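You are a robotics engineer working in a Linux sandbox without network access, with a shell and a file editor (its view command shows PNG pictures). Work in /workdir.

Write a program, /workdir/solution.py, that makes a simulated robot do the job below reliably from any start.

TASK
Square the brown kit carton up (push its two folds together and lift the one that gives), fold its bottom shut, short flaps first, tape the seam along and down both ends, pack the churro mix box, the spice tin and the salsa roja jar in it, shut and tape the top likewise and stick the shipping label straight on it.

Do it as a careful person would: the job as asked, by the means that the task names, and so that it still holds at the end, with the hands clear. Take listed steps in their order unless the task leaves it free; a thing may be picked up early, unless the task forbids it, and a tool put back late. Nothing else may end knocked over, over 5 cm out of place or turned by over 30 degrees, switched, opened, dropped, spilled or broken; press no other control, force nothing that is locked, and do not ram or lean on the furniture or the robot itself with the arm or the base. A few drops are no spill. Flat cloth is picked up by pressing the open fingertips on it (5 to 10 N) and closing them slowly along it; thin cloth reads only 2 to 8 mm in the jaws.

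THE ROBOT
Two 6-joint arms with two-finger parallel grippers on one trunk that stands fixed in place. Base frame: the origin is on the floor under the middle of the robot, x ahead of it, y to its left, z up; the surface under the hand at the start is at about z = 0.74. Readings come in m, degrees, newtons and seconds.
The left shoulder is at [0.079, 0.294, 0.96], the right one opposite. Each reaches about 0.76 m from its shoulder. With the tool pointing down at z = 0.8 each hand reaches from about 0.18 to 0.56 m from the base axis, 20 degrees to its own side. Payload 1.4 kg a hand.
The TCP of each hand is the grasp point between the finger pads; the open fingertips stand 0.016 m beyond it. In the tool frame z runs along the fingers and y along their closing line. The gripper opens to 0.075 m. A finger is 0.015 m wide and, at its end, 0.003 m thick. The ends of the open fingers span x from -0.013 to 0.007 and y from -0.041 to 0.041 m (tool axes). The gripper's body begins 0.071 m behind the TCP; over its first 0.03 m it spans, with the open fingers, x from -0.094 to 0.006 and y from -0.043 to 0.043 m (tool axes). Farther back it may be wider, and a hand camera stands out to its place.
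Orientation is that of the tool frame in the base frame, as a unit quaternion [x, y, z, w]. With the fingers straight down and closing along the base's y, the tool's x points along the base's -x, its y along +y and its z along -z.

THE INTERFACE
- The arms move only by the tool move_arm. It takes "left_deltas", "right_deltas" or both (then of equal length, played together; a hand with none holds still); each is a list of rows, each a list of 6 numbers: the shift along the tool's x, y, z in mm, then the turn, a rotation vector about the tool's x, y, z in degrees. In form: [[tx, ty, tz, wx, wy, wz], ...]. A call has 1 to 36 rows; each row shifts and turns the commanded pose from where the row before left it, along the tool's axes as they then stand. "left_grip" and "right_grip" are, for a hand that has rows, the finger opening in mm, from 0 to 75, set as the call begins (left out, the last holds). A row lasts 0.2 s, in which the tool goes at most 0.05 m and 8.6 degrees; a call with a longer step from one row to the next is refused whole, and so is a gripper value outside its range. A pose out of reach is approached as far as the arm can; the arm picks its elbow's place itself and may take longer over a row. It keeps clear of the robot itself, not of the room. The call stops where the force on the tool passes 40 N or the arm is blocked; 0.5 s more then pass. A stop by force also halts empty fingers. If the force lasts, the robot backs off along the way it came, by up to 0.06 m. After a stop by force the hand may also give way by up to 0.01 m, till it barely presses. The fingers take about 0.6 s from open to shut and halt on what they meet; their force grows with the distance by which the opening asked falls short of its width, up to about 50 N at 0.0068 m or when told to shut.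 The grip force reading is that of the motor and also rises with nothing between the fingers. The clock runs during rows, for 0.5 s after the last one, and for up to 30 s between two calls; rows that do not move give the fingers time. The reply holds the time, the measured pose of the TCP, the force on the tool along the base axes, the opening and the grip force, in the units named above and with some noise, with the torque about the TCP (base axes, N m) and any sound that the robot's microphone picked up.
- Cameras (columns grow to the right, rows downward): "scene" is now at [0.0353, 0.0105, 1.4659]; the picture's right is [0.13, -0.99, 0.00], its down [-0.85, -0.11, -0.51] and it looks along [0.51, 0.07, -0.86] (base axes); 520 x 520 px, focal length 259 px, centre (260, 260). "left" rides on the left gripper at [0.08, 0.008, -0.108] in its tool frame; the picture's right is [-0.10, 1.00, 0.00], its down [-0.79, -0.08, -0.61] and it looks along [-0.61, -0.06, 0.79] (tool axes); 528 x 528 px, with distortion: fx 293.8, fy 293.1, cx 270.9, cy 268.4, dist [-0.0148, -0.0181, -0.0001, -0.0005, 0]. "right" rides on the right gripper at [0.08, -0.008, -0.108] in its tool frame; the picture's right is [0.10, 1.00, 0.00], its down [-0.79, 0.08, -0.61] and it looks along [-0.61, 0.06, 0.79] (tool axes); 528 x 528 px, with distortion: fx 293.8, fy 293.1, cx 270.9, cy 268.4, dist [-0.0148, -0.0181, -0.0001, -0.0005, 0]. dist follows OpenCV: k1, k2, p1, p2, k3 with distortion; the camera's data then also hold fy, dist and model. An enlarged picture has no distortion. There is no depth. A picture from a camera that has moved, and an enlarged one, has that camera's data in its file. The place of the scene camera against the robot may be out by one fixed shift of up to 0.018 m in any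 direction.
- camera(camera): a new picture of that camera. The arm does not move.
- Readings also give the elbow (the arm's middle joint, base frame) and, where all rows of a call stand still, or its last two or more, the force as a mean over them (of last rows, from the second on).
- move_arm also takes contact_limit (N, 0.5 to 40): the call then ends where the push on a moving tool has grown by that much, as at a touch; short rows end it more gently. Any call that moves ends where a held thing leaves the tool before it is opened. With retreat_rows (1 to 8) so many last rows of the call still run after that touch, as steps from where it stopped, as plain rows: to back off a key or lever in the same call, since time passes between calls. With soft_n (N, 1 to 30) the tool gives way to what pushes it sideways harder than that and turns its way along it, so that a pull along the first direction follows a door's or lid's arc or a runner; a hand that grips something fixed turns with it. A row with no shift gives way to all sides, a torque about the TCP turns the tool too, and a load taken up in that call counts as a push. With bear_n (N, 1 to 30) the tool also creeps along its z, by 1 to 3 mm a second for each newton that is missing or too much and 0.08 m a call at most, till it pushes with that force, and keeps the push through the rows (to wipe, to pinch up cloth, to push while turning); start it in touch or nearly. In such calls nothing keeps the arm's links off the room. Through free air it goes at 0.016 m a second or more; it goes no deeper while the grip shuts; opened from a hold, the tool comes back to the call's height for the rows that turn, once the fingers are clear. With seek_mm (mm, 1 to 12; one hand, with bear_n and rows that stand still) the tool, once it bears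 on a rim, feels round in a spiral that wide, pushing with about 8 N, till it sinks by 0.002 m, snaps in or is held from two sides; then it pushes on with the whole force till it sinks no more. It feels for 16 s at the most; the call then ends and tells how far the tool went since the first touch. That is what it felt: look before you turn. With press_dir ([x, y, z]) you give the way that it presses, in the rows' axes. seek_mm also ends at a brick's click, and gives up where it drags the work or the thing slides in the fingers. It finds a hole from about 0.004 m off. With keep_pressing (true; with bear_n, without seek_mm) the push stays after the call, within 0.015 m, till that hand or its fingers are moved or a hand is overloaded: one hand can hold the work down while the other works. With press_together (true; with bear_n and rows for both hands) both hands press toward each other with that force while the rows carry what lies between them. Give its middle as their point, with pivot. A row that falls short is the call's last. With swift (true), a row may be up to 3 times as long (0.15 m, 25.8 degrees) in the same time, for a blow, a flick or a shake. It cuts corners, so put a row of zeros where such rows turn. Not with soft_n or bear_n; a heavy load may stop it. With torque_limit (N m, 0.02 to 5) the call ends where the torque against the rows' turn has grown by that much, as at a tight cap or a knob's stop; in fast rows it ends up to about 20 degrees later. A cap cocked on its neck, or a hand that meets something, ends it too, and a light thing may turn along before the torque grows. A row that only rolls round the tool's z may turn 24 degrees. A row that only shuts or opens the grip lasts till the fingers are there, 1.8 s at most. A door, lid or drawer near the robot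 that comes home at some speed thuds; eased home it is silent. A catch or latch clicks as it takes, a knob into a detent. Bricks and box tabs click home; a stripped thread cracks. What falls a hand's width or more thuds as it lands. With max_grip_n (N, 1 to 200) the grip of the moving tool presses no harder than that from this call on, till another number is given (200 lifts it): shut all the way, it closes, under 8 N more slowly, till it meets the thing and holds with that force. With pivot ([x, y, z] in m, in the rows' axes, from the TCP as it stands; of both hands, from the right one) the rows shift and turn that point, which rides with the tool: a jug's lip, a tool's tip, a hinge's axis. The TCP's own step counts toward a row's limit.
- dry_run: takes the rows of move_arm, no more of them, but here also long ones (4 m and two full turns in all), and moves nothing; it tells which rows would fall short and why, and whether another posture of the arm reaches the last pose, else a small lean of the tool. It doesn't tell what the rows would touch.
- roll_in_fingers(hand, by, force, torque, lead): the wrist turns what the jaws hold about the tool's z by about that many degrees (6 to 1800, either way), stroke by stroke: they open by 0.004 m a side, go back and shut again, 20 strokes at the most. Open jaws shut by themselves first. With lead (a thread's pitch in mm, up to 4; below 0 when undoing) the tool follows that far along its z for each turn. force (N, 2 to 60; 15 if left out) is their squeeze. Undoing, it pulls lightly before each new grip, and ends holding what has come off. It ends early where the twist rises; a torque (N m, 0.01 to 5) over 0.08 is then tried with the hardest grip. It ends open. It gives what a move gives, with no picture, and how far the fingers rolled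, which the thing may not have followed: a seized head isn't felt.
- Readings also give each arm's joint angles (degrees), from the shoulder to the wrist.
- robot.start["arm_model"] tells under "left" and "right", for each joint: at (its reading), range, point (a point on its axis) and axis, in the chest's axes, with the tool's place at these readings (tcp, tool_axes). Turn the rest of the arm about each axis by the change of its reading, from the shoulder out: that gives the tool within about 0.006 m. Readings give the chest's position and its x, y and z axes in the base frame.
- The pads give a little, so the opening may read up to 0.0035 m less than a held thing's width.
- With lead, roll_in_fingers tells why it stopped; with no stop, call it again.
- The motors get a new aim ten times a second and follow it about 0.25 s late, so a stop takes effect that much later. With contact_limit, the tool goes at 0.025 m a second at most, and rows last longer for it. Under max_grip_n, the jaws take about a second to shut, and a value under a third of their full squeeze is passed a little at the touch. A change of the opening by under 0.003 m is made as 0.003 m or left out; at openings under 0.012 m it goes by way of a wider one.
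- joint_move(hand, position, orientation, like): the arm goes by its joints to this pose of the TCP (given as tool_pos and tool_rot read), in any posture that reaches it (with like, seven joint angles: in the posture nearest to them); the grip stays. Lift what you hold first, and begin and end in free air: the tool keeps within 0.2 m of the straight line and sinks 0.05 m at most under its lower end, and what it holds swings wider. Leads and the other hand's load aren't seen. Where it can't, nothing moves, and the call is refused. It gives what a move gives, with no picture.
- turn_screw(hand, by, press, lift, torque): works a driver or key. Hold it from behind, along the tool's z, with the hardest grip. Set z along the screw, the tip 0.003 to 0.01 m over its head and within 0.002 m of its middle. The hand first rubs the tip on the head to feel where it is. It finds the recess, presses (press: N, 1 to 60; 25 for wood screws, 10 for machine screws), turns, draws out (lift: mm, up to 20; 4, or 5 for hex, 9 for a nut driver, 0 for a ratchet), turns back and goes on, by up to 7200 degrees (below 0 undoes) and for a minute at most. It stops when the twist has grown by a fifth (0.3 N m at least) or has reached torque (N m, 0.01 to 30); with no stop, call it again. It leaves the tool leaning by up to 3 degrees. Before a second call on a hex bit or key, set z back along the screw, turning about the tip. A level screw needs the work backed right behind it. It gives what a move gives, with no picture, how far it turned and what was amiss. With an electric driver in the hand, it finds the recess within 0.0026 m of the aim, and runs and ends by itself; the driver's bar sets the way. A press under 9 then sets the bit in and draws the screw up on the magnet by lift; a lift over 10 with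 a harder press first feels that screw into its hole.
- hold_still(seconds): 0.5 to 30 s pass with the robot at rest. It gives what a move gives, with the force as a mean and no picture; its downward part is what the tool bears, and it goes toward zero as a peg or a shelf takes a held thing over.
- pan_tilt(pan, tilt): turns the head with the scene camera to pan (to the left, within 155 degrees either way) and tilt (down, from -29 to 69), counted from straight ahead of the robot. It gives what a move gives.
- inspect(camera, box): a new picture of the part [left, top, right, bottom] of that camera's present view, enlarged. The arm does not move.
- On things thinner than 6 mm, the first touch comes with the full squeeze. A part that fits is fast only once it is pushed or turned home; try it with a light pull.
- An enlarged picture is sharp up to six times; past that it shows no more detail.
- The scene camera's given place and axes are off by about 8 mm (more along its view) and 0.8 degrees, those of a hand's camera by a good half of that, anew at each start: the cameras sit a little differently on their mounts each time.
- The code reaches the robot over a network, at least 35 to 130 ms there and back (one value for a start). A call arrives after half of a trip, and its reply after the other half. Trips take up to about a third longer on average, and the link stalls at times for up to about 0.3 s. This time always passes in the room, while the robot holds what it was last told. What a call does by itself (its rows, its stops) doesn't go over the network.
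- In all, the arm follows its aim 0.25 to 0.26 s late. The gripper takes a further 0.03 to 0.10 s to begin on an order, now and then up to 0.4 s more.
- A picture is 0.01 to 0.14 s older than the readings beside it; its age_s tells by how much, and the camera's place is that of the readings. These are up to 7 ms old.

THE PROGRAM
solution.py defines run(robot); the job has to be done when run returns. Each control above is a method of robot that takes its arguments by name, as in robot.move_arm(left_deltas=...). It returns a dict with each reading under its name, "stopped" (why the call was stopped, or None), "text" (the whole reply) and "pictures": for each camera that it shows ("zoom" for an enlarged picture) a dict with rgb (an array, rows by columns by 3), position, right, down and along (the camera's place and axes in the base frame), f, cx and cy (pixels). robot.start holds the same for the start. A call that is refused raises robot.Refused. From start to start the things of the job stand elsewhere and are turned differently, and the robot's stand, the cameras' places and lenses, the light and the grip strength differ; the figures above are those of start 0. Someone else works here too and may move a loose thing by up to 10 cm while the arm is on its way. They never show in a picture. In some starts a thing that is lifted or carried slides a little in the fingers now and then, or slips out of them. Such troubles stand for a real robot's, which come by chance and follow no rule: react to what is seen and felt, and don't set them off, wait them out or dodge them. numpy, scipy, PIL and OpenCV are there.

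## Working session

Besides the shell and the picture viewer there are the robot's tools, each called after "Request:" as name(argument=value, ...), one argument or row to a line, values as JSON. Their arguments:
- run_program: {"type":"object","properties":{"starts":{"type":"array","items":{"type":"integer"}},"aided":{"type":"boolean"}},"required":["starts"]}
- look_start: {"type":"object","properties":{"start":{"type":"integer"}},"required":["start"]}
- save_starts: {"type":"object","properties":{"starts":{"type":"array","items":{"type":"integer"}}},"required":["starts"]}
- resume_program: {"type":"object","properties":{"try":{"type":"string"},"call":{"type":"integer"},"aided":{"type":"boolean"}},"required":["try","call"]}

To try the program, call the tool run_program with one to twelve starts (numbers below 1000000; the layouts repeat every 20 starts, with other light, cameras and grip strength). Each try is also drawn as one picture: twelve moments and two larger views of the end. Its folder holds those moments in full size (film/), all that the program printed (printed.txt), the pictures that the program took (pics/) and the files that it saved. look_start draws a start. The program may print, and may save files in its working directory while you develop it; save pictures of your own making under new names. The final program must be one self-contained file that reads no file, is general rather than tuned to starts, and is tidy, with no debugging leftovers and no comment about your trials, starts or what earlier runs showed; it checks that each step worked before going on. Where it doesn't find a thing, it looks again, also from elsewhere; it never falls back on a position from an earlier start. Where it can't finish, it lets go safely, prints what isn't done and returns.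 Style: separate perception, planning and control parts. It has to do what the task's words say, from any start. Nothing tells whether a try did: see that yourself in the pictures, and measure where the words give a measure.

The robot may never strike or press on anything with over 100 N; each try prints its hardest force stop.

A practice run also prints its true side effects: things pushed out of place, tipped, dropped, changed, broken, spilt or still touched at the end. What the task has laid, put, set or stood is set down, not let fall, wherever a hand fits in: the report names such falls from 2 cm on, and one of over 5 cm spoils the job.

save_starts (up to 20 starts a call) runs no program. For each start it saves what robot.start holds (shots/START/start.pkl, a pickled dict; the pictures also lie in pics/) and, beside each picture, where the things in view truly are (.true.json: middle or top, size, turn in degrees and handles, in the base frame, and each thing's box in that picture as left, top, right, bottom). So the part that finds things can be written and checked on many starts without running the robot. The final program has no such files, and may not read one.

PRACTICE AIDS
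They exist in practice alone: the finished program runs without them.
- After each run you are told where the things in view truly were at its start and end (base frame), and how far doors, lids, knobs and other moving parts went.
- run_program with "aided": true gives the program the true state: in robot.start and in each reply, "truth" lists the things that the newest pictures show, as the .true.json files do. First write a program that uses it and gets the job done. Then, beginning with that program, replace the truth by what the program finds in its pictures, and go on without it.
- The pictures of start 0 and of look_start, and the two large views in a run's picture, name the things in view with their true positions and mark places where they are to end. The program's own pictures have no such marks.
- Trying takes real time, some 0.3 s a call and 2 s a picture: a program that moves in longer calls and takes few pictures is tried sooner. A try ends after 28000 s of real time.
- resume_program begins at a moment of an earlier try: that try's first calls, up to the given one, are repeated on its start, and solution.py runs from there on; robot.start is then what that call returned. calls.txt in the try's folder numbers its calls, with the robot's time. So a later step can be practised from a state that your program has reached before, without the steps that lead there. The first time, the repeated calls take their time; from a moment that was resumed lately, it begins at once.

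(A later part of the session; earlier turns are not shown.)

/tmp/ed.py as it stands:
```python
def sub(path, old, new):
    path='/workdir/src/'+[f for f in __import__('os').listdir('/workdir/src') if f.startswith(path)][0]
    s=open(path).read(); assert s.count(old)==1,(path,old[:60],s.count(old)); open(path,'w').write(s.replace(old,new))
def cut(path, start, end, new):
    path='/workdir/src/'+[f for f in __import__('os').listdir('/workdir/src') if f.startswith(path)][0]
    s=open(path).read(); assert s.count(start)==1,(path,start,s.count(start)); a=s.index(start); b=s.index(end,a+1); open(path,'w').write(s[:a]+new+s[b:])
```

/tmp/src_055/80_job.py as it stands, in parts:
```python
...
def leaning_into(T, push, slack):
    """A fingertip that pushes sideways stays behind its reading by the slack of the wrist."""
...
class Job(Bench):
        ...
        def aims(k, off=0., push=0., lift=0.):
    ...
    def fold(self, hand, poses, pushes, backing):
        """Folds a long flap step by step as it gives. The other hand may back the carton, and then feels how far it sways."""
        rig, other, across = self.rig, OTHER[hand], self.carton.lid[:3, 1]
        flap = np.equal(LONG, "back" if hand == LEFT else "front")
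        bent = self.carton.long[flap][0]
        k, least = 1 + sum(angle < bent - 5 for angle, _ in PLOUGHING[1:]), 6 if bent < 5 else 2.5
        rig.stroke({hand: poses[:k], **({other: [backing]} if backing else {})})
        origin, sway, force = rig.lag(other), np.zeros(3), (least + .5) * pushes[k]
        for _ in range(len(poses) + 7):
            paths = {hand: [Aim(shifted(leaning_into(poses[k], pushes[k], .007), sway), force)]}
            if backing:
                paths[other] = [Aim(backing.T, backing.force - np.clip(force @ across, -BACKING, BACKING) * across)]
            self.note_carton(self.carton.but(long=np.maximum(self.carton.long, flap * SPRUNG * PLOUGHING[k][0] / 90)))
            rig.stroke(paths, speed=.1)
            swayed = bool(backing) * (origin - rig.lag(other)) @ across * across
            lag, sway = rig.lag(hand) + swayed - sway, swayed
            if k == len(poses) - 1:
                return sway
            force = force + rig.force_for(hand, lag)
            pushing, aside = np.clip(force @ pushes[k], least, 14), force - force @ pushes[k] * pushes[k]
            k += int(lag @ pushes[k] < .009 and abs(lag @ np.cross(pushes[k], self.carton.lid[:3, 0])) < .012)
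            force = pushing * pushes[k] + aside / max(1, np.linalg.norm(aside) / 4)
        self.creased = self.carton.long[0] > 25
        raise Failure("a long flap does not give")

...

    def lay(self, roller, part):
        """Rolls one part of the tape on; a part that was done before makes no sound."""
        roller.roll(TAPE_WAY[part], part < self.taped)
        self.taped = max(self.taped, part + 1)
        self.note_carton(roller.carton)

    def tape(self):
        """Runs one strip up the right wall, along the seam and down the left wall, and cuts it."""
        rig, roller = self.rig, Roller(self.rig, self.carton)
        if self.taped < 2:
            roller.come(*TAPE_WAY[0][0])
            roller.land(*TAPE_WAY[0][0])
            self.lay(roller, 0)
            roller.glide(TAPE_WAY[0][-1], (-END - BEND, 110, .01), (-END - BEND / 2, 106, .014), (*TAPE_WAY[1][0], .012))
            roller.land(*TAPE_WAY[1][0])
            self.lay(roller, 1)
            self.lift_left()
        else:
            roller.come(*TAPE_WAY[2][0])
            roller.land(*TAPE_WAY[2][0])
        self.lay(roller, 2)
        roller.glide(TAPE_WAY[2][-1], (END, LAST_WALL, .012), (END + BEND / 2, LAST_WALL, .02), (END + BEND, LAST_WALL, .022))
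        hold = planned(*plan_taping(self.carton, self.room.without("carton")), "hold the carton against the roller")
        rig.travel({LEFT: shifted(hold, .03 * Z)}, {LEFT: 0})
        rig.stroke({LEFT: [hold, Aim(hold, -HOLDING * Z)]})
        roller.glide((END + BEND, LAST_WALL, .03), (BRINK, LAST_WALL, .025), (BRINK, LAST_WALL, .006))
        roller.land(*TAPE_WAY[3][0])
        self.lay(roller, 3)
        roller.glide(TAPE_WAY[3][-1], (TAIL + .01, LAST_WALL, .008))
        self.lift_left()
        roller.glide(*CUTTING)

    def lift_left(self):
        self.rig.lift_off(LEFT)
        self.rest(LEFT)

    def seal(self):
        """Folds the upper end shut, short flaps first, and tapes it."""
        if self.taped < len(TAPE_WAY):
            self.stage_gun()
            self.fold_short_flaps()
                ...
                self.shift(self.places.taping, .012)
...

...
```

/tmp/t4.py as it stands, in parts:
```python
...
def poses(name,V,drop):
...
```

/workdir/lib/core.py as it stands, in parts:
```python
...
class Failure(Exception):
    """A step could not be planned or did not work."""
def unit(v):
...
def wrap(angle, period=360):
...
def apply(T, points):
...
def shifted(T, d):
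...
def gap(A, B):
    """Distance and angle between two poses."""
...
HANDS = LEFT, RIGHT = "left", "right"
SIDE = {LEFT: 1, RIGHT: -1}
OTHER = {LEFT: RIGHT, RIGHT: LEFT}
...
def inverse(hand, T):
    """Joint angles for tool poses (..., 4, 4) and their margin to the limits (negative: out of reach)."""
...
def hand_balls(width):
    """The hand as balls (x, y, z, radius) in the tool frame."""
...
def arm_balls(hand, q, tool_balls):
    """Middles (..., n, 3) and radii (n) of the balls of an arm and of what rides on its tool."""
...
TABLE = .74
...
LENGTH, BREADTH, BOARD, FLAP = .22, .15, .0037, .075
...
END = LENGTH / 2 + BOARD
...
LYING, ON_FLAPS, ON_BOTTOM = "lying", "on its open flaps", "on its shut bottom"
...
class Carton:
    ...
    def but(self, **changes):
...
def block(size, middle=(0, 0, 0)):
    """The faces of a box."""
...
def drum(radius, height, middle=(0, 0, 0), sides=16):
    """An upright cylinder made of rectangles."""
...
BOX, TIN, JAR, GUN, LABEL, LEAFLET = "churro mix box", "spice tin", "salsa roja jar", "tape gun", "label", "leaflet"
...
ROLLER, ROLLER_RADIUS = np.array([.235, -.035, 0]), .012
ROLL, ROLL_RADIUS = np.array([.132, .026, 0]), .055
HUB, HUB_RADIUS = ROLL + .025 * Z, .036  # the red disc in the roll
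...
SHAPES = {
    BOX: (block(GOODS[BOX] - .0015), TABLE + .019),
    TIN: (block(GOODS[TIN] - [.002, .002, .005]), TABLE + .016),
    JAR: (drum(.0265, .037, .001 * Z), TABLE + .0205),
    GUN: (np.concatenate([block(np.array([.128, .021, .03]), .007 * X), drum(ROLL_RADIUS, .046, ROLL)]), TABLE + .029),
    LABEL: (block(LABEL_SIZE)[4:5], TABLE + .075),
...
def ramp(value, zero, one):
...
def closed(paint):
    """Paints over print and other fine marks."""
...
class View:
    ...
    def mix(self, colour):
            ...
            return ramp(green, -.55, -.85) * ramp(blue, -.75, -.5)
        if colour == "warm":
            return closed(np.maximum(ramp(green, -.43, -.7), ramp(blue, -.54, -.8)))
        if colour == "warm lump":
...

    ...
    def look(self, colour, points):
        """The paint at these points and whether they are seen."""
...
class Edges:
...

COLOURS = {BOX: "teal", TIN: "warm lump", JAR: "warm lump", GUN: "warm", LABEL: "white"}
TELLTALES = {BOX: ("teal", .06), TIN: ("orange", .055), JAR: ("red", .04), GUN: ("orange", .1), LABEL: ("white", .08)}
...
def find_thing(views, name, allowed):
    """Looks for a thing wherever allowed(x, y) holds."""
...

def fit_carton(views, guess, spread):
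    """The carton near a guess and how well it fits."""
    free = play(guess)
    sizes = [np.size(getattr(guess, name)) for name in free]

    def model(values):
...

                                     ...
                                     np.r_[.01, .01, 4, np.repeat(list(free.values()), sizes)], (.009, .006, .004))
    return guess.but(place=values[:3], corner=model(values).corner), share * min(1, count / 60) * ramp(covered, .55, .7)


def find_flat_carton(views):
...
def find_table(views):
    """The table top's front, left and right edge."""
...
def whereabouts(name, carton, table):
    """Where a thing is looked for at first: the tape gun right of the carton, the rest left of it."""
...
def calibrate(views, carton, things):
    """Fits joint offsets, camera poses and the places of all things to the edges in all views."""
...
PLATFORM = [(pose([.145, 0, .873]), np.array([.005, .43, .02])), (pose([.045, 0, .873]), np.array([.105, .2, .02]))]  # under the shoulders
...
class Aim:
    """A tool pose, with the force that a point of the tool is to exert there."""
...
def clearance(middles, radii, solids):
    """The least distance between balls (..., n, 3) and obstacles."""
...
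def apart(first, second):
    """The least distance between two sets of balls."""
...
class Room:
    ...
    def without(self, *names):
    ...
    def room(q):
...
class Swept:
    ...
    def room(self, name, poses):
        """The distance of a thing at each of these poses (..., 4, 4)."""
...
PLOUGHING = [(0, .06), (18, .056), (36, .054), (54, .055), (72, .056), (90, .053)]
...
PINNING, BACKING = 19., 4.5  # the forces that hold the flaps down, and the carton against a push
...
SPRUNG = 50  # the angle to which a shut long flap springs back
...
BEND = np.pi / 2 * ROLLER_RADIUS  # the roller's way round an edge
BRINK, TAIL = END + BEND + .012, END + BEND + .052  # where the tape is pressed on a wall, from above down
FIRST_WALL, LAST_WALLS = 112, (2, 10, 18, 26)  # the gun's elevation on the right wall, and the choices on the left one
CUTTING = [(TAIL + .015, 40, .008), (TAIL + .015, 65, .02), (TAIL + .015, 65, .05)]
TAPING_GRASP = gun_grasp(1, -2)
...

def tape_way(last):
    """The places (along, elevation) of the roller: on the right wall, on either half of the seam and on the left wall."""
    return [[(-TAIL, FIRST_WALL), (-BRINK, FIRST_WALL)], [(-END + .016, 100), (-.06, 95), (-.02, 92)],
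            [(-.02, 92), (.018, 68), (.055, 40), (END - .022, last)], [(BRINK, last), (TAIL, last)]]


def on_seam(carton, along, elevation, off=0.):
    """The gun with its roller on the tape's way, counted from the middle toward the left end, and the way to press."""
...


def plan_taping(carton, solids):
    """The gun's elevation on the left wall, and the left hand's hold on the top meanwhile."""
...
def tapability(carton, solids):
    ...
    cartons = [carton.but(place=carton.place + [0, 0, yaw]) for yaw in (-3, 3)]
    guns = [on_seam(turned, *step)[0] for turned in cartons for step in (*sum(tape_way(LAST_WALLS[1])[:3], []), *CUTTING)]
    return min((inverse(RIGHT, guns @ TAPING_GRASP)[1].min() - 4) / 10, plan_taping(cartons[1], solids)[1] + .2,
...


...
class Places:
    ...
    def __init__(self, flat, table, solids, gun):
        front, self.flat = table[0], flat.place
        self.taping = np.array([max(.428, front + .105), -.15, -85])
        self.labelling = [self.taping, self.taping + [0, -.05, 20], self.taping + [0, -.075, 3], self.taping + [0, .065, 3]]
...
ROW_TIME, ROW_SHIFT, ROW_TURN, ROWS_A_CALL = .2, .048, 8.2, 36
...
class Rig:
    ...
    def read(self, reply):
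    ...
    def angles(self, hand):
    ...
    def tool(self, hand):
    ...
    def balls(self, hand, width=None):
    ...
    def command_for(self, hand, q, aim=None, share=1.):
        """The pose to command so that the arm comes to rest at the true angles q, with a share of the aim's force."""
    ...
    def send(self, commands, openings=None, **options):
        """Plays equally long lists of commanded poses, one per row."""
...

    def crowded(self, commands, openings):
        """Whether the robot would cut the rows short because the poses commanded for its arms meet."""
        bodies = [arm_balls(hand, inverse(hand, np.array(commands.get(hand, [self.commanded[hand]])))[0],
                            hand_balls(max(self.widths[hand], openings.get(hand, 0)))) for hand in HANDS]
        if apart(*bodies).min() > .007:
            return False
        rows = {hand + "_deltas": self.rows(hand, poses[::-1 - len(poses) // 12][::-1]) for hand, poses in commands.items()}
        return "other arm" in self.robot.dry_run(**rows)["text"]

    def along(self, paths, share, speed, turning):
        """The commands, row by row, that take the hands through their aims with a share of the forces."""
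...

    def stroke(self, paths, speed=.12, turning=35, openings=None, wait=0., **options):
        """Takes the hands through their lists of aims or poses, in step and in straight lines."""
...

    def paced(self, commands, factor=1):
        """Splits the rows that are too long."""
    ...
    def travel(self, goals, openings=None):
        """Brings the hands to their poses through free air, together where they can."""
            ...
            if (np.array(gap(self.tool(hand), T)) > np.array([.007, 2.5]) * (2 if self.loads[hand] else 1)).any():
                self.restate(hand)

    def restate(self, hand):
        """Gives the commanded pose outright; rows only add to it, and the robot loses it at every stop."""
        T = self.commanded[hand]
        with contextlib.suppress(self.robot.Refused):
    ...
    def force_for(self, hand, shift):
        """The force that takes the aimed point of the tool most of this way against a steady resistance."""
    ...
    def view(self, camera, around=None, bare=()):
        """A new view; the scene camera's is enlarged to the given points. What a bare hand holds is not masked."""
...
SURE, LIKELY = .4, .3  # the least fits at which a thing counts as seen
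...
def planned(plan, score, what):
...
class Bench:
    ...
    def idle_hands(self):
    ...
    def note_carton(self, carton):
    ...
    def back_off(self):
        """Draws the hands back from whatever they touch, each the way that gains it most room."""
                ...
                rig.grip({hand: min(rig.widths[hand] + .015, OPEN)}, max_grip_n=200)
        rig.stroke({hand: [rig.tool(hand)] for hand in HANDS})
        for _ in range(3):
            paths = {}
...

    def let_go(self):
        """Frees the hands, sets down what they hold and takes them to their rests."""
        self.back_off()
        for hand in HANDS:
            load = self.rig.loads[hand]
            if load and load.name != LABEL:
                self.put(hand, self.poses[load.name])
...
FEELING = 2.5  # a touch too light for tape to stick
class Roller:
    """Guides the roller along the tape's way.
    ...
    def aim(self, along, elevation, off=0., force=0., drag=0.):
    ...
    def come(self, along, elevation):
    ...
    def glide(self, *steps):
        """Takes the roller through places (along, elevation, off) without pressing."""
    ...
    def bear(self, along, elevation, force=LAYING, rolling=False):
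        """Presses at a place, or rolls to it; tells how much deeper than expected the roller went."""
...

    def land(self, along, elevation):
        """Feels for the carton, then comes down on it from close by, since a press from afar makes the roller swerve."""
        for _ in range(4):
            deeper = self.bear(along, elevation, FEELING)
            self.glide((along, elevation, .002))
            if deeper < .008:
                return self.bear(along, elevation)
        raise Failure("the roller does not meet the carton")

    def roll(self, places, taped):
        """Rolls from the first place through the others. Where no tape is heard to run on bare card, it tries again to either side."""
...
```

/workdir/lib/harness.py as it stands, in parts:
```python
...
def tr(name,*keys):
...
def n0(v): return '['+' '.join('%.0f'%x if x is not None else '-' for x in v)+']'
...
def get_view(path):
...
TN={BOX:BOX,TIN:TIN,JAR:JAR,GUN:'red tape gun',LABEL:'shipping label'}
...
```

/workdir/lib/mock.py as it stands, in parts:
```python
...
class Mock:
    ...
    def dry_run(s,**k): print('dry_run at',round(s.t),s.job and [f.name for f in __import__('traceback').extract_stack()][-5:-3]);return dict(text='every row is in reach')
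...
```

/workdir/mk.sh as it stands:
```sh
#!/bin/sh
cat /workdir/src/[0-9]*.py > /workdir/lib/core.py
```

Request:
run_program(
  starts=[0],
  aided=true,
)

```text
start 0: the program ran to its end; ended at 1 s after 10 calls; force stops 0; side effects: none; picture: runs/056_start0/film.png
truly, at the start (base frame, m): brown kit carton middle [0.371, -0.08, 0.742], turned -73.0 degrees; churro mix box middle [0.433, 0.207, 0.759], turned 23.0 degrees; brown kit carton inside top [0.328, -0.093, 0.818], turned -73.0 degrees; spice tin middle [0.299, 0.126, 0.756], turned 25.0 degrees; salsa roja jar middle [0.494, 0.386, 0.76], turned -111.0 degrees; shipping label middle [0.582, 0.175, 0.815], turned -97.0 degrees; brown kit carton left bottom flap middle [0.28, -0.071, 0.748], turned to 0.0 degrees (shut 90.0, open 0.0); brown kit carton left wall middle [0.361, -0.047, 0.748], turned to 2.0 degrees (shut 90.0, open 0.0); brown kit carton front bottom flap middle [0.286, -0.106, 0.742], turned to 0.0 degrees (shut 90.0, open 0.0); brown kit carton left top flap middle [0.442, -0.022, 0.748], turned to 0.0 degrees (shut 90.0, open 0.0); brown kit carton front top flap middle [0.456, -0.055, 0.742], turned to 0.0 degrees (shut 90.0, open 0.0); brown kit carton back wall middle [0.414, -0.224, 0.751], turned to 178.0 degrees (shut 90.0, open 0.0); brown kit carton back bottom flap middle [0.329, -0.249, 0.751], turned to 0.0 degrees (shut 90.0, open 0.0); brown kit carton back top flap middle [0.499, -0.198, 0.751], turned to 0.0 degrees (shut 90.0, open 0.0); label feeder middle [0.608, 0.171, 0.777], turned -97.0 degrees; red tape gun middle [0.436, -0.404, 0.769], turned 0.0 degrees
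truly, at the end (base frame, m): brown kit carton middle [0.371, -0.08, 0.742], turned -73.0 degrees; churro mix box middle [0.433, 0.207, 0.759], turned 23.0 degrees; brown kit carton inside top [0.328, -0.093, 0.818], turned -73.0 degrees; spice tin middle [0.299, 0.126, 0.756], turned 25.0 degrees; salsa roja jar middle [0.494, 0.386, 0.76], turned -111.0 degrees; shipping label middle [0.582, 0.175, 0.815], turned -97.0 degrees; brown kit carton left bottom flap middle [0.28, -0.071, 0.748], turned to 0.0 degrees (shut 90.0, open 0.0); brown kit carton left wall middle [0.361, -0.047, 0.748], turned to 2.0 degrees (shut 90.0, open 0.0); brown kit carton front bottom flap middle [0.286, -0.106, 0.742], turned to 0.0 degrees (shut 90.0, open 0.0); brown kit carton left top flap middle [0.442, -0.022, 0.748], turned to 0.0 degrees (shut 90.0, open 0.0); brown kit carton front top flap middle [0.456, -0.055, 0.742], turned to 0.0 degrees (shut 90.0, open 0.0); brown kit carton back wall middle [0.414, -0.224, 0.751], turned to 178.0 degrees (shut 90.0, open 0.0); brown kit carton back bottom flap middle [0.329, -0.249, 0.751], turned to 0.0 degrees (shut 90.0, open 0.0); brown kit carton back top flap middle [0.499, -0.198, 0.751], turned to 0.0 degrees (shut 90.0, open 0.0); label feeder middle [0.608, 0.171, 0.777], turned -97.0 degrees; red tape gun middle [0.436, -0.404, 0.769], turned 0.0 degrees
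truly, parts that move: brown kit carton left bottom flap turns from 90 (shut) to 0 (open) degrees: 0 at the start, 0 to 0 on the way, 0 at the end; brown kit carton left wall turns from 90 (shut) to 0 (open) degrees: 2 at the start, 2 to 2 on the way, 2 at the end; brown kit carton front bottom flap turns from 90 (shut) to 0 (open) degrees: 0 at the start, 0 to 0 on the way, 0 at the end; brown kit carton left top flap turns from 90 (shut) to 0 (open) degrees: 0 at the start, 0 to 0 on the way, 0 at the end; brown kit carton front top flap turns from 90 (shut) to 0 (open) degrees: 0 at the start, 0 to 0 on the way, 0 at the end; brown kit carton back wall turns from 90 (shut) to 0 (open) degrees: 178 at the start, 178 to 178 on the way, 178 at the end; brown kit carton back bottom flap turns from 90 (shut) to 0 (open) degrees: 0 at the start, 0 to 0 on the way, 0 at the end; brown kit carton back top flap turns from 90 (shut) to 0 (open) degrees: 0 at the start, 0 to 0 on the way, 0 at the end
```

```bash
cd /workdir; cut -c1-600 runs/056_start0/log.txt | grep -v "^$" | grep -v crowded
```

```text
model -0.02718387155524286
right hand would fall short: row 3 (row 3: the arm would meet the robot's body; short by 0.031 m and 14.0 degrees; no clear posture reaches the last pose from here; it does with the tool turned by [-2.0, 11.0, -10.0] degrees about the base axes) 
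model -0.03514609388882909
right hand would fall short: row 3 (row 3: the arm would meet the robot's body; short by 0.039 m and 17.0 degrees; no clear posture reaches the last pose from here; it does with the tool turned by [-6.0, 29.0, 1.0] degrees about the base axes) 
model 0.45 0.0028303888412832823
every row is in reach 
model 0.44 -0.004091726047291022
every row is in reach 
model 0.43 -0.010917531568636923
right hand would fall short: row 3 (row 3: the arm would meet the robot's body; short by 0.02 m and 8.0 degrees; no clear posture reaches the last pose from here; it does with the tool turned by [0.0, 1.0, -15.0] degrees about the base axes) 
model 0.42 -0.017583753372101746
right hand would fall short: row 3 (row 3: the arm would meet the robot's body; short by 0.025 m and 11.0 degrees; no clear posture reaches the last pose from here; it does with the tool turned by [0.0, 1.0, -15.0] degrees about the base axes) 
model 0.41 -0.02396409051357731
right hand would fall short: row 3 (row 3: the arm would meet the robot's body; short by 0.028 m and 12.0 degrees; no clear posture reaches the last pose from here; it does with the tool turned by [-1.0, 11.0, -10.0] degrees about the base axes) 
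model -0.062289509716212665
left hand would fall short: row 2, 3 (row 2: the arm would meet the other arm; short by 0.015 m and 0.0 degrees; no clear posture reaches the last pose from here; it does with the tool turned by [-15.0, 0.0, 0.0] degrees about the base axes)
right hand would fall short: row 3 (row 3: the arm would meet the other arm; short by 0.014 m and 0.0 degrees; another posture of the arm reaches the last pose) 
model -0.06754545327401892
left hand would fall short: row 2, 3 (row 2: the arm would meet the other arm; short by 0.025 m and 0.0 degrees; no clear posture reaches the last pose from here; it does with the tool turned by [-15.0, 0.0, 0.0] degrees about the base axes)
right hand would fall short: row 2, 3 (row 2: the arm would meet the other arm; short by 0.011 m and 0.0 degrees; another posture of the arm reaches the last pose) 
model -0.06629297864774887
left hand would fall short: row 2, 3 (row 2: the arm would meet the other arm; short by 0.041 m and 0.0 degrees; no clear posture reaches the last pose from here; it does with the tool turned by [-15.0, 0.0, 0.0] degrees about the base axes)
right hand would fall short: row 2, 3 (row 2: the arm would meet the other arm; short by 0.012 m and 0.0 degrees; another posture of the arm reaches the last pose) 
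[10 0s] end
```

```bash
cd /workdir; cat > /tmp/e2.py <<'E'
exec(open('/tmp/ed.py').read())
# places
sub('58','self.taping = np.array([max(.428, front + .105), -.15, -85])','self.taping = np.array([max(.445, front + .105), -.14, -88])')
# gun look
sub('20','drum(ROLL_RADIUS, .046, ROLL)]), TABLE + .029)','drum(HUB_RADIUS, 0, HUB)[16:]]), TABLE + .029)')
sub('20','ROLL, ROLL_RADIUS = np.array([.132, .026, 0]), .055','ROLL = np.array([.132, .026, 0])')
sub('35','GUN: "warm", LABEL','GUN: "crimson", LABEL')
sub('30','''        if colour == "warm":
''','''        if colour == "crimson":
            return closed(ramp(green - .8 * blue, -.2, -.45) * ramp(green, -.4, -.6))
        if colour == "tape":
            return ramp(blue, -.6, -.75)
        if colour == "warm":
''')
# tape on the seam
sub('35','''def fit_carton(views, guess, spread):
    """The carton near a guess and how well it fits."""
''','''def taped_share(views, carton):
    """How much of the seam on the carton's top is seen to be covered by tape."""
    if carton.stance == LYING or carton.long.min() < 80:
        return 0.
    seam = apply(carton.lid, list(itertools.product(np.linspace(-.1, .1, 11), (-.012, 0, .012), [BOARD])))
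    paint, clear = np.concatenate([view.look("tape", seam) for view in views], 1)
    return paint @ clear / (clear.sum() + 3)


def fit_carton(views, guess, spread):
    """The carton near a guess and how well it fits."""
''')
sub('35','''    return guess.but(place=values[:3], corner=model(values).corner), share * min(1, count / 60) * ramp(covered, .55, .7)
''','''    carton = guess.but(place=values[:3], corner=model(values).corner)
    return carton, (share * min(1, count / 60) + .3 * taped_share(views, carton)) * ramp(covered, .55, .7)
''')
# rig
cut('60','    def crowded(self','    def along(self','''    def crowded(self, commands, openings):
        """Whether the robot would cut the rows short because a commanded arm meets the other one or the trunk."""
        bodies = [arm_balls(hand, inverse(hand, np.array(commands.get(hand, [self.commanded[hand]])))[0],
                            hand_balls(max(self.widths[hand], openings.get(hand, 0)))) for hand in HANDS]
        if apart(*bodies).min() > .03 and all(clearance(*body, PLATFORM).min() > .008 for body in bodies):
            return False
        rows = {hand + "_deltas": self.rows(hand, poses[::-1 - len(poses) // 12][::-1]) for hand, poses in commands.items()}
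        return "would meet" in self.robot.dry_run(**rows)["text"]

''')
cut('60','    def stroke(self','    def paced(self','''    def stroke(self, paths, speed=.12, turning=35, openings=None, wait=0., heedless=False, **options):
        """Takes the hands through their lists of aims or poses, in step and in straight lines; with less force where they crowd."""
        paths = {hand: [a if isinstance(a, Aim) else Aim(a) for a in path] for hand, path in paths.items()}
        pressing = {hand: [aim] for hand, aim in self.aims.items() if aim.force.any()}
        for share in (1, .88, .76, .64, .5):
            commands = self.along(paths if share == 1 else {**pressing, **paths}, share, speed, turning)
            if heedless or not self.crowded(commands, openings or {}):
                break
        else:
            raise Failure("the robot is in its own way")
        self.aims.update({hand: path[-1] for hand, path in paths.items()})
        self.shares.update(dict.fromkeys(commands, share))
        rest = round(wait / ROW_TIME)
        self.send(self.paced({hand: poses + poses[-1:] * rest for hand, poses in commands.items()}), openings, **options)

    def relax(self):
        """Ends all pressing, and reckons anew from where the hands then are."""
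        self.stroke({hand: [self.tool(hand)] for hand in HANDS}, heedless=True)
        for hand in HANDS:
            if gap(self.tool(hand), self.aims[hand].T)[0] > .012:
                self.commanded[hand], self.aims[hand] = self.command_for(hand, self.angles(hand)), Aim(self.tool(hand))

''')
sub('60','''                self.restate(hand)

''','''                self.restate(hand)
            if (np.array(gap(self.tool(hand), T)) > [.025, 10]).any():
                raise Failure(f"the {hand} hand does not arrive")

''')
# recovery
cut('70','        rig.stroke({hand: [rig.tool(hand)] for hand in HANDS})\n','    def let_go','''        rig.relax()
        for hand in 4 * sorted(HANDS, key=lambda hand: bool(rig.loads[hand])):
            T = rig.tool(hand)
            ways = unit([Z, -T[:3, 2], Z - T[:3, 2], Z - T[:3, 2] + SIDE[hand] * Y - X, Z + SIDE[hand] * Y, Z + X])
            q, margin = inverse(hand, np.array([T] + [shifted(T, .04 * way) for way in ways]))
            body = arm_balls(hand, q, rig.balls(hand))
            rooms = np.minimum([clearance(*body, solids), apart(body, rig.body(OTHER[hand])) - .01], .04)
            gains = np.where(margin > 0, rooms.min(0) + rooms.sum(0), -1)
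            if rooms[:, 0].min() < .025 and gains[1:].max() > -1:
                rig.stroke({hand: [shifted(T, .04 * ways[gains[1:].argmax()])]}, speed=.08, heedless=True)

''')
sub('70','''        self.back_off()
        for hand in HANDS:
''','''        self.back_off()
        self.rest(*self.idle_hands())
        for hand in HANDS:
''')
# roller
sub('75','''    def land(self, along, elevation):
        """Feels for the carton, then comes down on it from close by, since a press from afar makes the roller swerve."""
        for _ in range(4):
            deeper = self.bear(along, elevation, FEELING)
            self.glide((along, elevation, .002))
            if deeper < .008:
                return self.bear(along, elevation)
        raise Failure("the roller does not meet the carton")
''','''    def feel(self, along, elevation):
        """Feels for the carton and stays just off it."""
        for _ in range(4):
            deeper = self.bear(along, elevation, FEELING)
            self.glide((along, elevation, .002))
            if deeper < .008:
                return
        raise Failure("the roller does not meet the carton")

    def land(self, along, elevation):
        """Comes down on the carton from close by, since a press from afar makes the roller swerve."""
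        self.feel(along, elevation)
        self.bear(along, elevation)
''')
cut('80','    def lay(self, roller, part):','    def lift_left','''    def lay(self, roller, way, part):
        """Lands the roller and rolls one part of the tape on; a part that was done before makes no sound."""
        if not self.rig.aims[RIGHT].force.any():
            roller.land(*way[part][0])
        roller.roll(way[part], part < self.taped)
        self.taped = max(self.taped, part + 1)
        self.note_carton(roller.carton)

    def tape(self):
        """Runs one strip up the right wall, along the seam and down the left wall, and cuts it."""
        def plan():
            return planned(*plan_taping(self.carton, self.room.without("carton")), "hold the carton against the roller")

        rig, roller = self.rig, Roller(self.rig, self.carton)
        way = tape_way(LAST_WALLS[0])
        if self.taped < 2:
            corner = [(*way[1][0], .014), (-END - BEND / 2, 106, .016), (-END - BEND, 110, .014)]
            roller.come(*way[1][0])
            roller.feel(*way[1][0])
            roller.glide(*corner, (*way[0][0], .014))
            self.lay(roller, way, 0)
            roller.glide(way[0][-1], *corner[::-1])
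            self.lay(roller, way, 1)
            self.lift_left()
        else:
            roller.come(*way[2][0])
        self.lay(roller, way, 2)
        last, hold = plan()
        roller.glide(way[2][-1], (END, last, .012), (END + BEND / 2, last, .02), (END + BEND, last, .022))
        rig.travel({LEFT: shifted(hold.T, .03 * Z)}, {LEFT: 0})
        rig.stroke({LEFT: [hold.T, Aim(hold.T, hold.force * Z), hold]})
        roller.glide((END + BEND, last, .03), (BRINK, last, .025), (BRINK, last, .006))
        self.lay(roller, tape_way(last), 3)
        roller.glide((TAIL, last), (TAIL + .01, last, .008))
        self.lift_left()
        roller.glide(*CUTTING)

''')
sub('80','''        def plan():
            return planned(*plan_taping(self.carton, self.room.without("carton")), "hold the carton against the roller")

        rig, roller = self.rig, Roller(self.rig, self.carton)
        way = tape_way(LAST_WALLS[0])
''','''        rig, roller, way = self.rig, Roller(self.rig, self.carton), TAPE_WAY
''')
sub('80','last, hold = plan()','last, hold = planned(*plan_taping(self.carton, self.room.without("carton")), "hold the carton against the roller")')
sub('80','rig, roller, way = self.rig, Roller(self.rig, self.carton), TAPE_WAY\n','rig, roller = self.rig, Roller(self.rig, self.carton)\n        wall, first_half, second_half = TAPE_WAY\n')
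cut('80','    def lay(self, roller, way, part):','        last, hold =','''    def lay(self, roller, part, places):
        """Rolls one of the four parts of the tape on; a part that was done before makes no sound."""
        if not self.rig.aims[RIGHT].force.any():
            roller.land(*places[0])
        roller.roll(places, part < self.taped)
        self.taped = max(self.taped, part + 1)
        self.note_carton(roller.carton)

    def tape(self):
        """Runs one strip up the right wall, along the seam and down the left wall, and cuts it."""
        rig, roller = self.rig, Roller(self.rig, self.carton)
        wall, first_half, second_half = TAPE_WAY
        if self.taped < 2:
            corner = [(*first_half[0], .014), (-END - BEND / 2, 106, .016), (-END - BEND, 110, .014)]
            roller.come(*first_half[0])
            roller.feel(*first_half[0])
            roller.glide(*corner, (*wall[0], .014))
            self.lay(roller, 0, wall)
            roller.glide(wall[-1], *corner[::-1])
            self.lay(roller, 1, first_half)
            self.lift_left()
        else:
            roller.come(*second_half[0])
        self.lay(roller, 2, second_half)
''')
sub('80','roller.glide(way[2][-1], (END, last','roller.glide(second_half[-1], (END, last')
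sub('80','self.lay(roller, tape_way(last), 3)','self.lay(roller, 3, [(BRINK, last), (TAIL, last)])')
sub('80','if self.taped < len(TAPE_WAY):','if self.taped < 4:')
cut('54','\n\ndef tape_way(last)','def on_seam','\n\n')
sub('54','CUTTING = [','''TAPE_WAY = [[(-TAIL, FIRST_WALL), (-BRINK, FIRST_WALL)], [(-END + .016, 100), (-.06, 95), (-.02, 92)],
            [(-.02, 92), (.018, 68), (.055, 40), (END - .022, 6)]]  # places and elevations up to the left wall
CUTTING = [''')
sub('54','sum(tape_way(LAST_WALLS[1])[:3], [])','sum(TAPE_WAY, [])')
# long flaps
cut('80','        origin, sway, force = rig.lag(other)','        self.creased = self.carton.long[0] > 25','''        inward, last = unit(pushes[0] * [1, 1, 0]), len(poses) - 1
        origin, sway, farther, force = rig.lag(other), np.zeros(3), 0., (least + .5) * pushes[k]
        for _ in range(len(poses) + 9):
            paths = {hand: [Aim(shifted(leaning_into(poses[k], pushes[k], .007), sway + farther * inward), force)]}
            if backing:
                paths[other] = [Aim(backing.T, backing.force - np.clip(force @ across, -BACKING, BACKING) * across)]
            self.note_carton(self.carton.but(long=np.maximum(self.carton.long, flap * SPRUNG * PLOUGHING[k][0] / 90)))
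            rig.stroke(paths, speed=.1)
            swayed = bool(backing) * (origin - rig.lag(other)) @ across * across
            lag, sway = rig.lag(hand) + swayed - sway, swayed
            if k == last and lag @ (inward - Z) < .019:
                return sway + farther * inward
            force = force + rig.force_for(hand, lag)
            pushing, aside = np.clip(force @ pushes[k], least, 14), force - force @ pushes[k] * pushes[k]
            if k == last:  # the tip has slid down the flap toward its crease
                k, farther, pushing, aside = last - 2, farther + .01, least, 0 * Z
            else:
                k += int(lag @ pushes[k] < .009 and abs(lag @ np.cross(pushes[k], self.carton.lid[:3, 0])) < .012)
            force = pushing * pushes[k] + aside / max(1, np.linalg.norm(aside) / (2 if k == last else 4))
''')
E
python /tmp/e2.py && ./mk.sh && grep -n "ROLL_RADIUS\|LAST_WALL\b\|HOLDING\b" src/*.py lib/harness.py lib/mock.py; cat dev/c1.py | head -40; sed -n '/def tape(self)/,/def lift_left/p' src/80_job.py
```

```text
src/54_carton.py:407:LAYING, HOLDING = 6.5, np.array([-2.5, 0, -17])  # the forces with which tape is rolled on, and the carton held against that
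src/54_carton.py:427:    force, bare = carton.lid[:3, :3] @ HOLDING, hand_balls(gripped_width(GUN))
import sys;sys.path.insert(0,'/workdir/lib')
from dv import *
import time,pickle
TN={BOX:BOX,TIN:TIN,JAR:JAR,GUN:'red tape gun',LABEL:'shipping label'}
def tplace(tr,n):
    t=tr.get(TN.get(n,n))
    return t and np.array([*(t['handles'][0] if n==GUN else t['centre'])[:2],t['yaw']])
def err(p,t,n=''):
    if t is None or p is None: return np.zeros(3)*np.nan
    d=(p-t)*[1e3,1e3,1];d[2]=0 if n==JAR else wrap(d[2],180);return d
if __name__=='__main__':
  np.set_printoptions(precision=1)
  for s in map(int,sys.argv[1:]):
    V=[v for v in sviews(s) if v.tag!='shut'];tr=truths(s);t0=time.time();vs=V[:4]
    c,q=find_flat_carton(vs);th={};qs=[q];
    ok=lambda x,y:(y<c[1]+.55)&(x<.78)
    for n in (GUN,LABEL,BOX,TIN,JAR):
        def allowed(x,y):
            m=ok(x,y)
            if GUN in th: m=m&(y>c[1])
            return m
        p,q=find_thing(vs,n,allowed);qs.append(q)
        if q>.3: th[n]=p
    t1=time.time();cal,c2,th2,share=calibrate(V[1:],c,th)
    print(s,'q',(np.array(qs)*100).round(),f'share {share:.2f} t {t1-t0:.1f} {time.time()-t1:.1f}','C',err(c2,tplace(tr,'brown kit carton')),*[f'{n[:3]}{err(p,tplace(tr,n),n)}' for n,p in th2.items()])
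    k=np.r_[[1e3]*3,[1]*3];print('    S',cal.values[:6]*k,'L',cal.offsets[LEFT],cal.values[12:18]*k,'R',cal.offsets[RIGHT],cal.values[24:]*k)
    F=np.concatenate([flat_carton_faces(c2)]+[thing_faces(n,p) for n,p in th2.items()])
    sheet([draw(v,F) for v in V[1:]],f'/tmp/c{s}.png',5,380)
    def tape(self):
        """Runs one strip up the right wall, along the seam and down the left wall, and cuts it."""
        rig, roller = self.rig, Roller(self.rig, self.carton)
        wall, first_half, second_half = TAPE_WAY
        if self.taped < 2:
            corner = [(*first_half[0], .014), (-END - BEND / 2, 106, .016), (-END - BEND, 110, .014)]
            roller.come(*first_half[0])
            roller.feel(*first_half[0])
            roller.glide(*corner, (*wall[0], .014))
            self.lay(roller, 0, wall)
            roller.glide(wall[-1], *corner[::-1])
            self.lay(roller, 1, first_half)
            self.lift_left()
        else:
            roller.come(*second_half[0])
        self.lay(roller, 2, second_half)
        last, hold = planned(*plan_taping(self.carton, self.room.without("carton")), "hold the carton against the roller")
        roller.glide(second_half[-1], (END, last, .012), (END + BEND / 2, last, .02), (END + BEND, last, .022))
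        rig.travel({LEFT: shifted(hold.T, .03 * Z)}, {LEFT: 0})
        rig.stroke({LEFT: [hold.T, Aim(hold.T, hold.force * Z), hold]})
        roller.glide((END + BEND, last, .03), (BRINK, last, .025), (BRINK, last, .006))
        self.lay(roller, 3, [(BRINK, last), (TAIL, last)])
        roller.glide((TAIL, last), (TAIL + .01, last, .008))
        self.lift_left()
        roller.glide(*CUTTING)

    def lift_left(self):
```

```bash
cd /workdir; cat > /tmp/e3.py <<'E'
exec(open('/tmp/ed.py').read())
cut('80','            corner = [(*first_half[0], .014)','            self.lay(roller, 1, first_half)','''            roller.come(*first_half[0])
            roller.feel(*first_half[0])
            roller.glide((*first_half[0], .014), (-END - BEND / 2, 106, .025), (-END - BEND, 110, .028), (*wall[0], .025), (*wall[0], .01))
            self.lay(roller, 0, wall)
            roller.glide(wall[-1], (-END - BEND, 110, .01), (-END - BEND / 2, 106, .014), (*first_half[0], .012))
''')
E
python /tmp/e3.py; ./mk.sh; cat > dev/c6.py <<'E'
import sys;sys.path.insert(0,'/workdir/lib')
from harness import *
import core,time
old=(np.concatenate([block(np.array([.128, .021, .03]), .007 * X), drum(.055, .046, ROLL)]), TABLE + .029);new=SHAPES[GUN]
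def tp(tr,n):
    t=tr.get(TN.get(n,n));return t and np.array([*(t['handles'][0] if n==GUN else t['centre'])[:2],t['yaw']])
def err(p,t,n=''):
    if t is None or p is None: return '-'
    d=(p-t)*[1e3,1e3,1];d[2]=0 if n==JAR else wrap(d[2],180);return n0(d)
for s in sys.argv[1:]:
  for tag,S,col in (('old',old,'warm'),('new',new,'crimson')):
    core.SHAPES[GUN]=S;core.COLOURS[GUN]=col
    V=[get_view(p) for p in sorted(glob.glob(f'runs/055_start{s}/view_*.pkl'))[:13]];tr=V[-1].truth
    table=find_table(V[:3]);c=find_flat_carton(V[:3])[0].place
    found={n:find_thing(V[:3],n,whereabouts(n,c,table)) for n in SHAPES}
    cal,c2,pl,share=calibrate(V,c,{n:p for n,(p,q) in found.items() if q>SURE})
    print(s,tag,'gun fit %.2f'%found[GUN][1],'share %.2f'%share,'C',err(c2,tp(tr,'brown kit carton')),*[n[:3]+err(p,tp(tr,n),n) for n,p in pl.items()],'R',cal.offsets[RIGHT].round(1),flush=True)
E
(python dev/c6.py 0 2 3 4 7 11 > /tmp/o0.txt 2>&1 &) ; python dev/c6.py 12 14 15 17 18 19 > /tmp/o1.txt 2>&1; sleep 8; cat /tmp/o0.txt /tmp/o1.txt
```

```text
0 old gun fit 0.86 share 0.90 C [6 1 -1] chu[9 -1 -0] spi[8 -0 1] sal[9 -3 0] tap[3 2 -0] lab[6 -2 -1] R [ 0.5 -0.1 -0.1 -1.4  0.4  0.7]
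0 new gun fit 0.92 share 0.91 C [6 1 -1] chu[8 -1 -0] spi[8 -0 1] sal[9 -3 0] tap[2 2 -0] lab[6 -2 -1] R [ 0.5 -0.1 -0.1 -1.3  0.3  0.7]
2 old gun fit 0.64 share 0.83 C [-8 1 0] chu[-9 -0 0] spi[-9 -0 -0] sal[-9 0 0] tap[-6 3 1] lab[-10 -0 0] R [ 0.4  0.2  0.2 -0.4  2.   0.5]
2 new gun fit 0.78 share 0.84 C [-8 1 1] chu[-9 0 0] spi[-9 -0 -0] sal[-9 1 0] tap[-7 3 1] lab[-10 0 0] R [ 0.4  0.3  0.3 -0.5  1.8  0.5]
3 old gun fit 0.91 share 0.89 C [-10 -7 -1] chu[-7 -8 0] spi[-8 -7 -0] sal[-7 -7 0] tap[-15 -6 1] lab[-10 -8 -0] R [-0.3  0.3  0.5  2.6  1.7 -0. ]
3 new gun fit 0.97 share 0.89 C [-11 -7 -1] chu[-8 -8 0] spi[-8 -7 -0] sal[-7 -7 0] tap[-15 -6 1] lab[-10 -9 -0] R [-0.3  0.4  0.5  2.6  1.7 -0.1]
4 old gun fit 0.78 share 0.94 C [-5 3 1] chu[-11 3 1] spi[-10 2 1] sal[-11 1 0] tap[1 5 2] lab[-12 5 1] R [-0.4 -0.   0.3 -0.4 -2.   0.3]
4 new gun fit 0.93 share 0.95 C [-6 3 1] chu[-11 2 1] spi[-10 2 1] sal[-11 0 0] tap[1 5 2] lab[-12 4 1] R [-0.4 -0.   0.3 -0.4 -1.9  0.3]
7 old gun fit 0.79 share 0.91 C [-4 2 0] spi[-5 -1 -0] sal[-4 2 0] tap[-3 3 1] lab[-5 1 -0] R [ 0.4  0.  -0.1  0.6  0.6  1.2]
7 new gun fit 0.94 share 0.92 C [-4 3 0] spi[-5 -1 -0] sal[-4 3 0] tap[-4 3 2] lab[-5 2 -0] R [ 0.4  0.1 -0.1  0.5  0.4  1.1]
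11 old gun fit 0.74 share 0.88 C [-8 -6 -1] chu[2 -10 -1] spi[-1 -9 -1] sal[-3 -6 0] tap[-18 -4 -0] lab[-5 -12 -1] R [ 0.2  1.1  1.2  3.9 -0.8  2.1]
11 new gun fit 0.95 share 0.90 C [-7 -6 -1] chu[2 -10 -1] spi[-1 -9 -1] sal[-3 -6 0] tap[-17 -5 0] lab[-4 -12 -1] R [ 0.2  1.1  1.2  3.8 -0.8  2.1]
12 old gun fit 0.00 share 0.89 C [-9 2 0] chu[-11 3 -1] spi[79 -66 48] sal[-9 -0 0] lab[287 -99 -64] R [ 0.1 -0.1  0.2  0.9 -0.1 -1. ]
12 new gun fit 0.00 share 0.89 C [-9 2 0] chu[-11 3 -1] spi[79 -66 48] sal[-9 -0 0] lab[287 -99 -64] R [ 0.1 -0.1  0.2  0.9 -0.1 -1. ]
14 old gun fit 0.00 share 0.88 C [-6 5 0] chu[-8 3 0] spi[-7 5 -1] lab[-11 3 0] R [ 0.3  0.3  0.3  1.   0.2 -0.5]
14 new gun fit 0.00 share 0.88 C [-6 5 0] chu[-8 3 0] spi[-7 5 -1] lab[-11 3 0] R [ 0.3  0.3  0.3  1.   0.2 -0.5]
15 old gun fit 0.79 share 0.90 C [-13 4 -0] chu[-13 2 -1] spi[-12 3 -0] sal[-12 -1 0] tap[-13 4 0] lab[-14 -0 0] R [ 0.5  0.2  0.1  1.9 -0.1  1.3]
15 new gun fit 0.96 share 0.90 C [-13 4 -0] chu[-14 2 -1] spi[-12 3 0] sal[-12 -0 0] tap[-13 5 1] lab[-14 0 0] R [ 0.5  0.3  0.1  1.9 -0.2  1.3]
17 old gun fit 0.78 share 0.90 C [-4 -4 -1] chu[1 -4 -0] spi[-1 -9 -0] sal[0 -4 0] tap[-9 -1 -0] lab[-2 -7 -0] R [ 0.2  0.1  0.1  1.1  0.3 -1.3]
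17 new gun fit 0.90 share 0.91 C [-5 -4 -1] chu[1 -4 -0] spi[-1 -9 -0] sal[0 -4 0] tap[-12 -1 -0] lab[-2 -7 -0] R [ 0.1  0.1  0.1  1.1  0.2 -1.3]
18 old gun fit 0.69 share 0.84 C [-7 -4 -0] chu[-1 -6 -1] spi[0 -3 -1] sal[2 -8 0] tap[-15 -1 1] lab[-2 -10 -1] R [ 0.3  0.5  0.4  1.8  0.3 -1. ]
18 new gun fit 0.81 share 0.86 C [-7 -4 -0] chu[-1 -6 -1] spi[0 -3 -1] sal[2 -8 0] tap[-15 -2 1] lab[-2 -9 -1] R [ 0.3  0.5  0.4  1.8  0.3 -1. ]
19 old gun fit 0.86 share 0.92 C [-3 0 -0] chu[-2 0 -0] spi[-1 2 -0] sal[-4 0 0] tap[-6 1 1] lab[-1 -1 -1] R [ 0.5 -0.1  0.1 -0.3  0.4 -0.4]
19 new gun fit 0.84 share 0.93 C [-3 1 -0] chu[-2 0 -1] spi[-1 1 -0] sal[-3 0 0] tap[-5 2 1] lab[-1 -1 -1] R [ 0.5 -0.1  0.2 -0.3  0.4 -0.3]
```

```bash
cd /workdir; head -14 runs/055_start12/log.txt | cut -c1-150; N=6 ./dd 0 5 8 10
```

```text
[20 18s]  confirm churr True [423 192 -106] [-11 2 -1]
[20 18s]  confirm spice False [0 0 0] [-400 -24 73]
[20 18s]  confirm salsa True [487 -46 -67] [-9 0 0]
[20 18s]  confirm label False [0 0 0] [-557 -145 63]
[23 39s]  confirm label found [537 147 -63] [-20 2 -0]
[23 39s]  confirm spice found [389 26 -74] [-11 2 -1]
[23 39s]  confirm tape  found [473 -621 9] [-10 4 -0]
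[23 39s] DONE 0 finding the things
[25 70s]  confirm spice True [388 25 -74] [-12 1 -1]
[34 83s]  confirm spice True [375 297 -60] [-15 4 0]
[36 88s]  confirm salsa True [485 -45 -65] [-11 1 0]
[45 102s]  confirm salsa True [484 314 -4] [-20 4 0]
[48 106s]  confirm tape  True [481 -624 9] [-2 1 -0]
[57 120s]  confirm tape  True [450 -607 -104] [-5 -1 1]
== 0
[35 57s] FAIL whole/survey/find the tape gun is not to be seen
[72 115s] FAIL whole/survey/find the tape gun is not to be seen
[109 175s] FAIL whole/survey/find the tape gun is not to be seen
[146 235s] FAIL whole/survey/find the tape gun is not to be seen
  File "/workdir/lib/core.py", line 2237, in survey
== 5
[35 55s] FAIL whole/survey/find the tape gun is not to be seen
[72 110s] FAIL whole/survey/find the tape gun is not to be seen
[109 167s] FAIL whole/survey/find the tape gun is not to be seen
[146 227s] FAIL whole/survey/find the tape gun is not to be seen
  File "/workdir/lib/core.py", line 2237, in survey
== 8
[35 55s] FAIL whole/survey/find the tape gun is not to be seen
[58 77s]  confirm tape  found [317 -630 3] None
[122 237s]  confirm tape  False [317 -630 3] None
[140 258s] FAIL move_gun/carry/take/find the tape gun is not to be seen
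[145 264s]  confirm tape  False [317 -630 3] None
== 10
[35 57s] FAIL whole/survey/find the tape gun is not to be seen
[72 115s] FAIL whole/survey/find the tape gun is not to be seen
[109 171s] FAIL whole/survey/find the tape gun is not to be seen
[146 226s] FAIL whole/survey/find the tape gun is not to be seen
  File "/workdir/lib/core.py", line 2237, in survey
```

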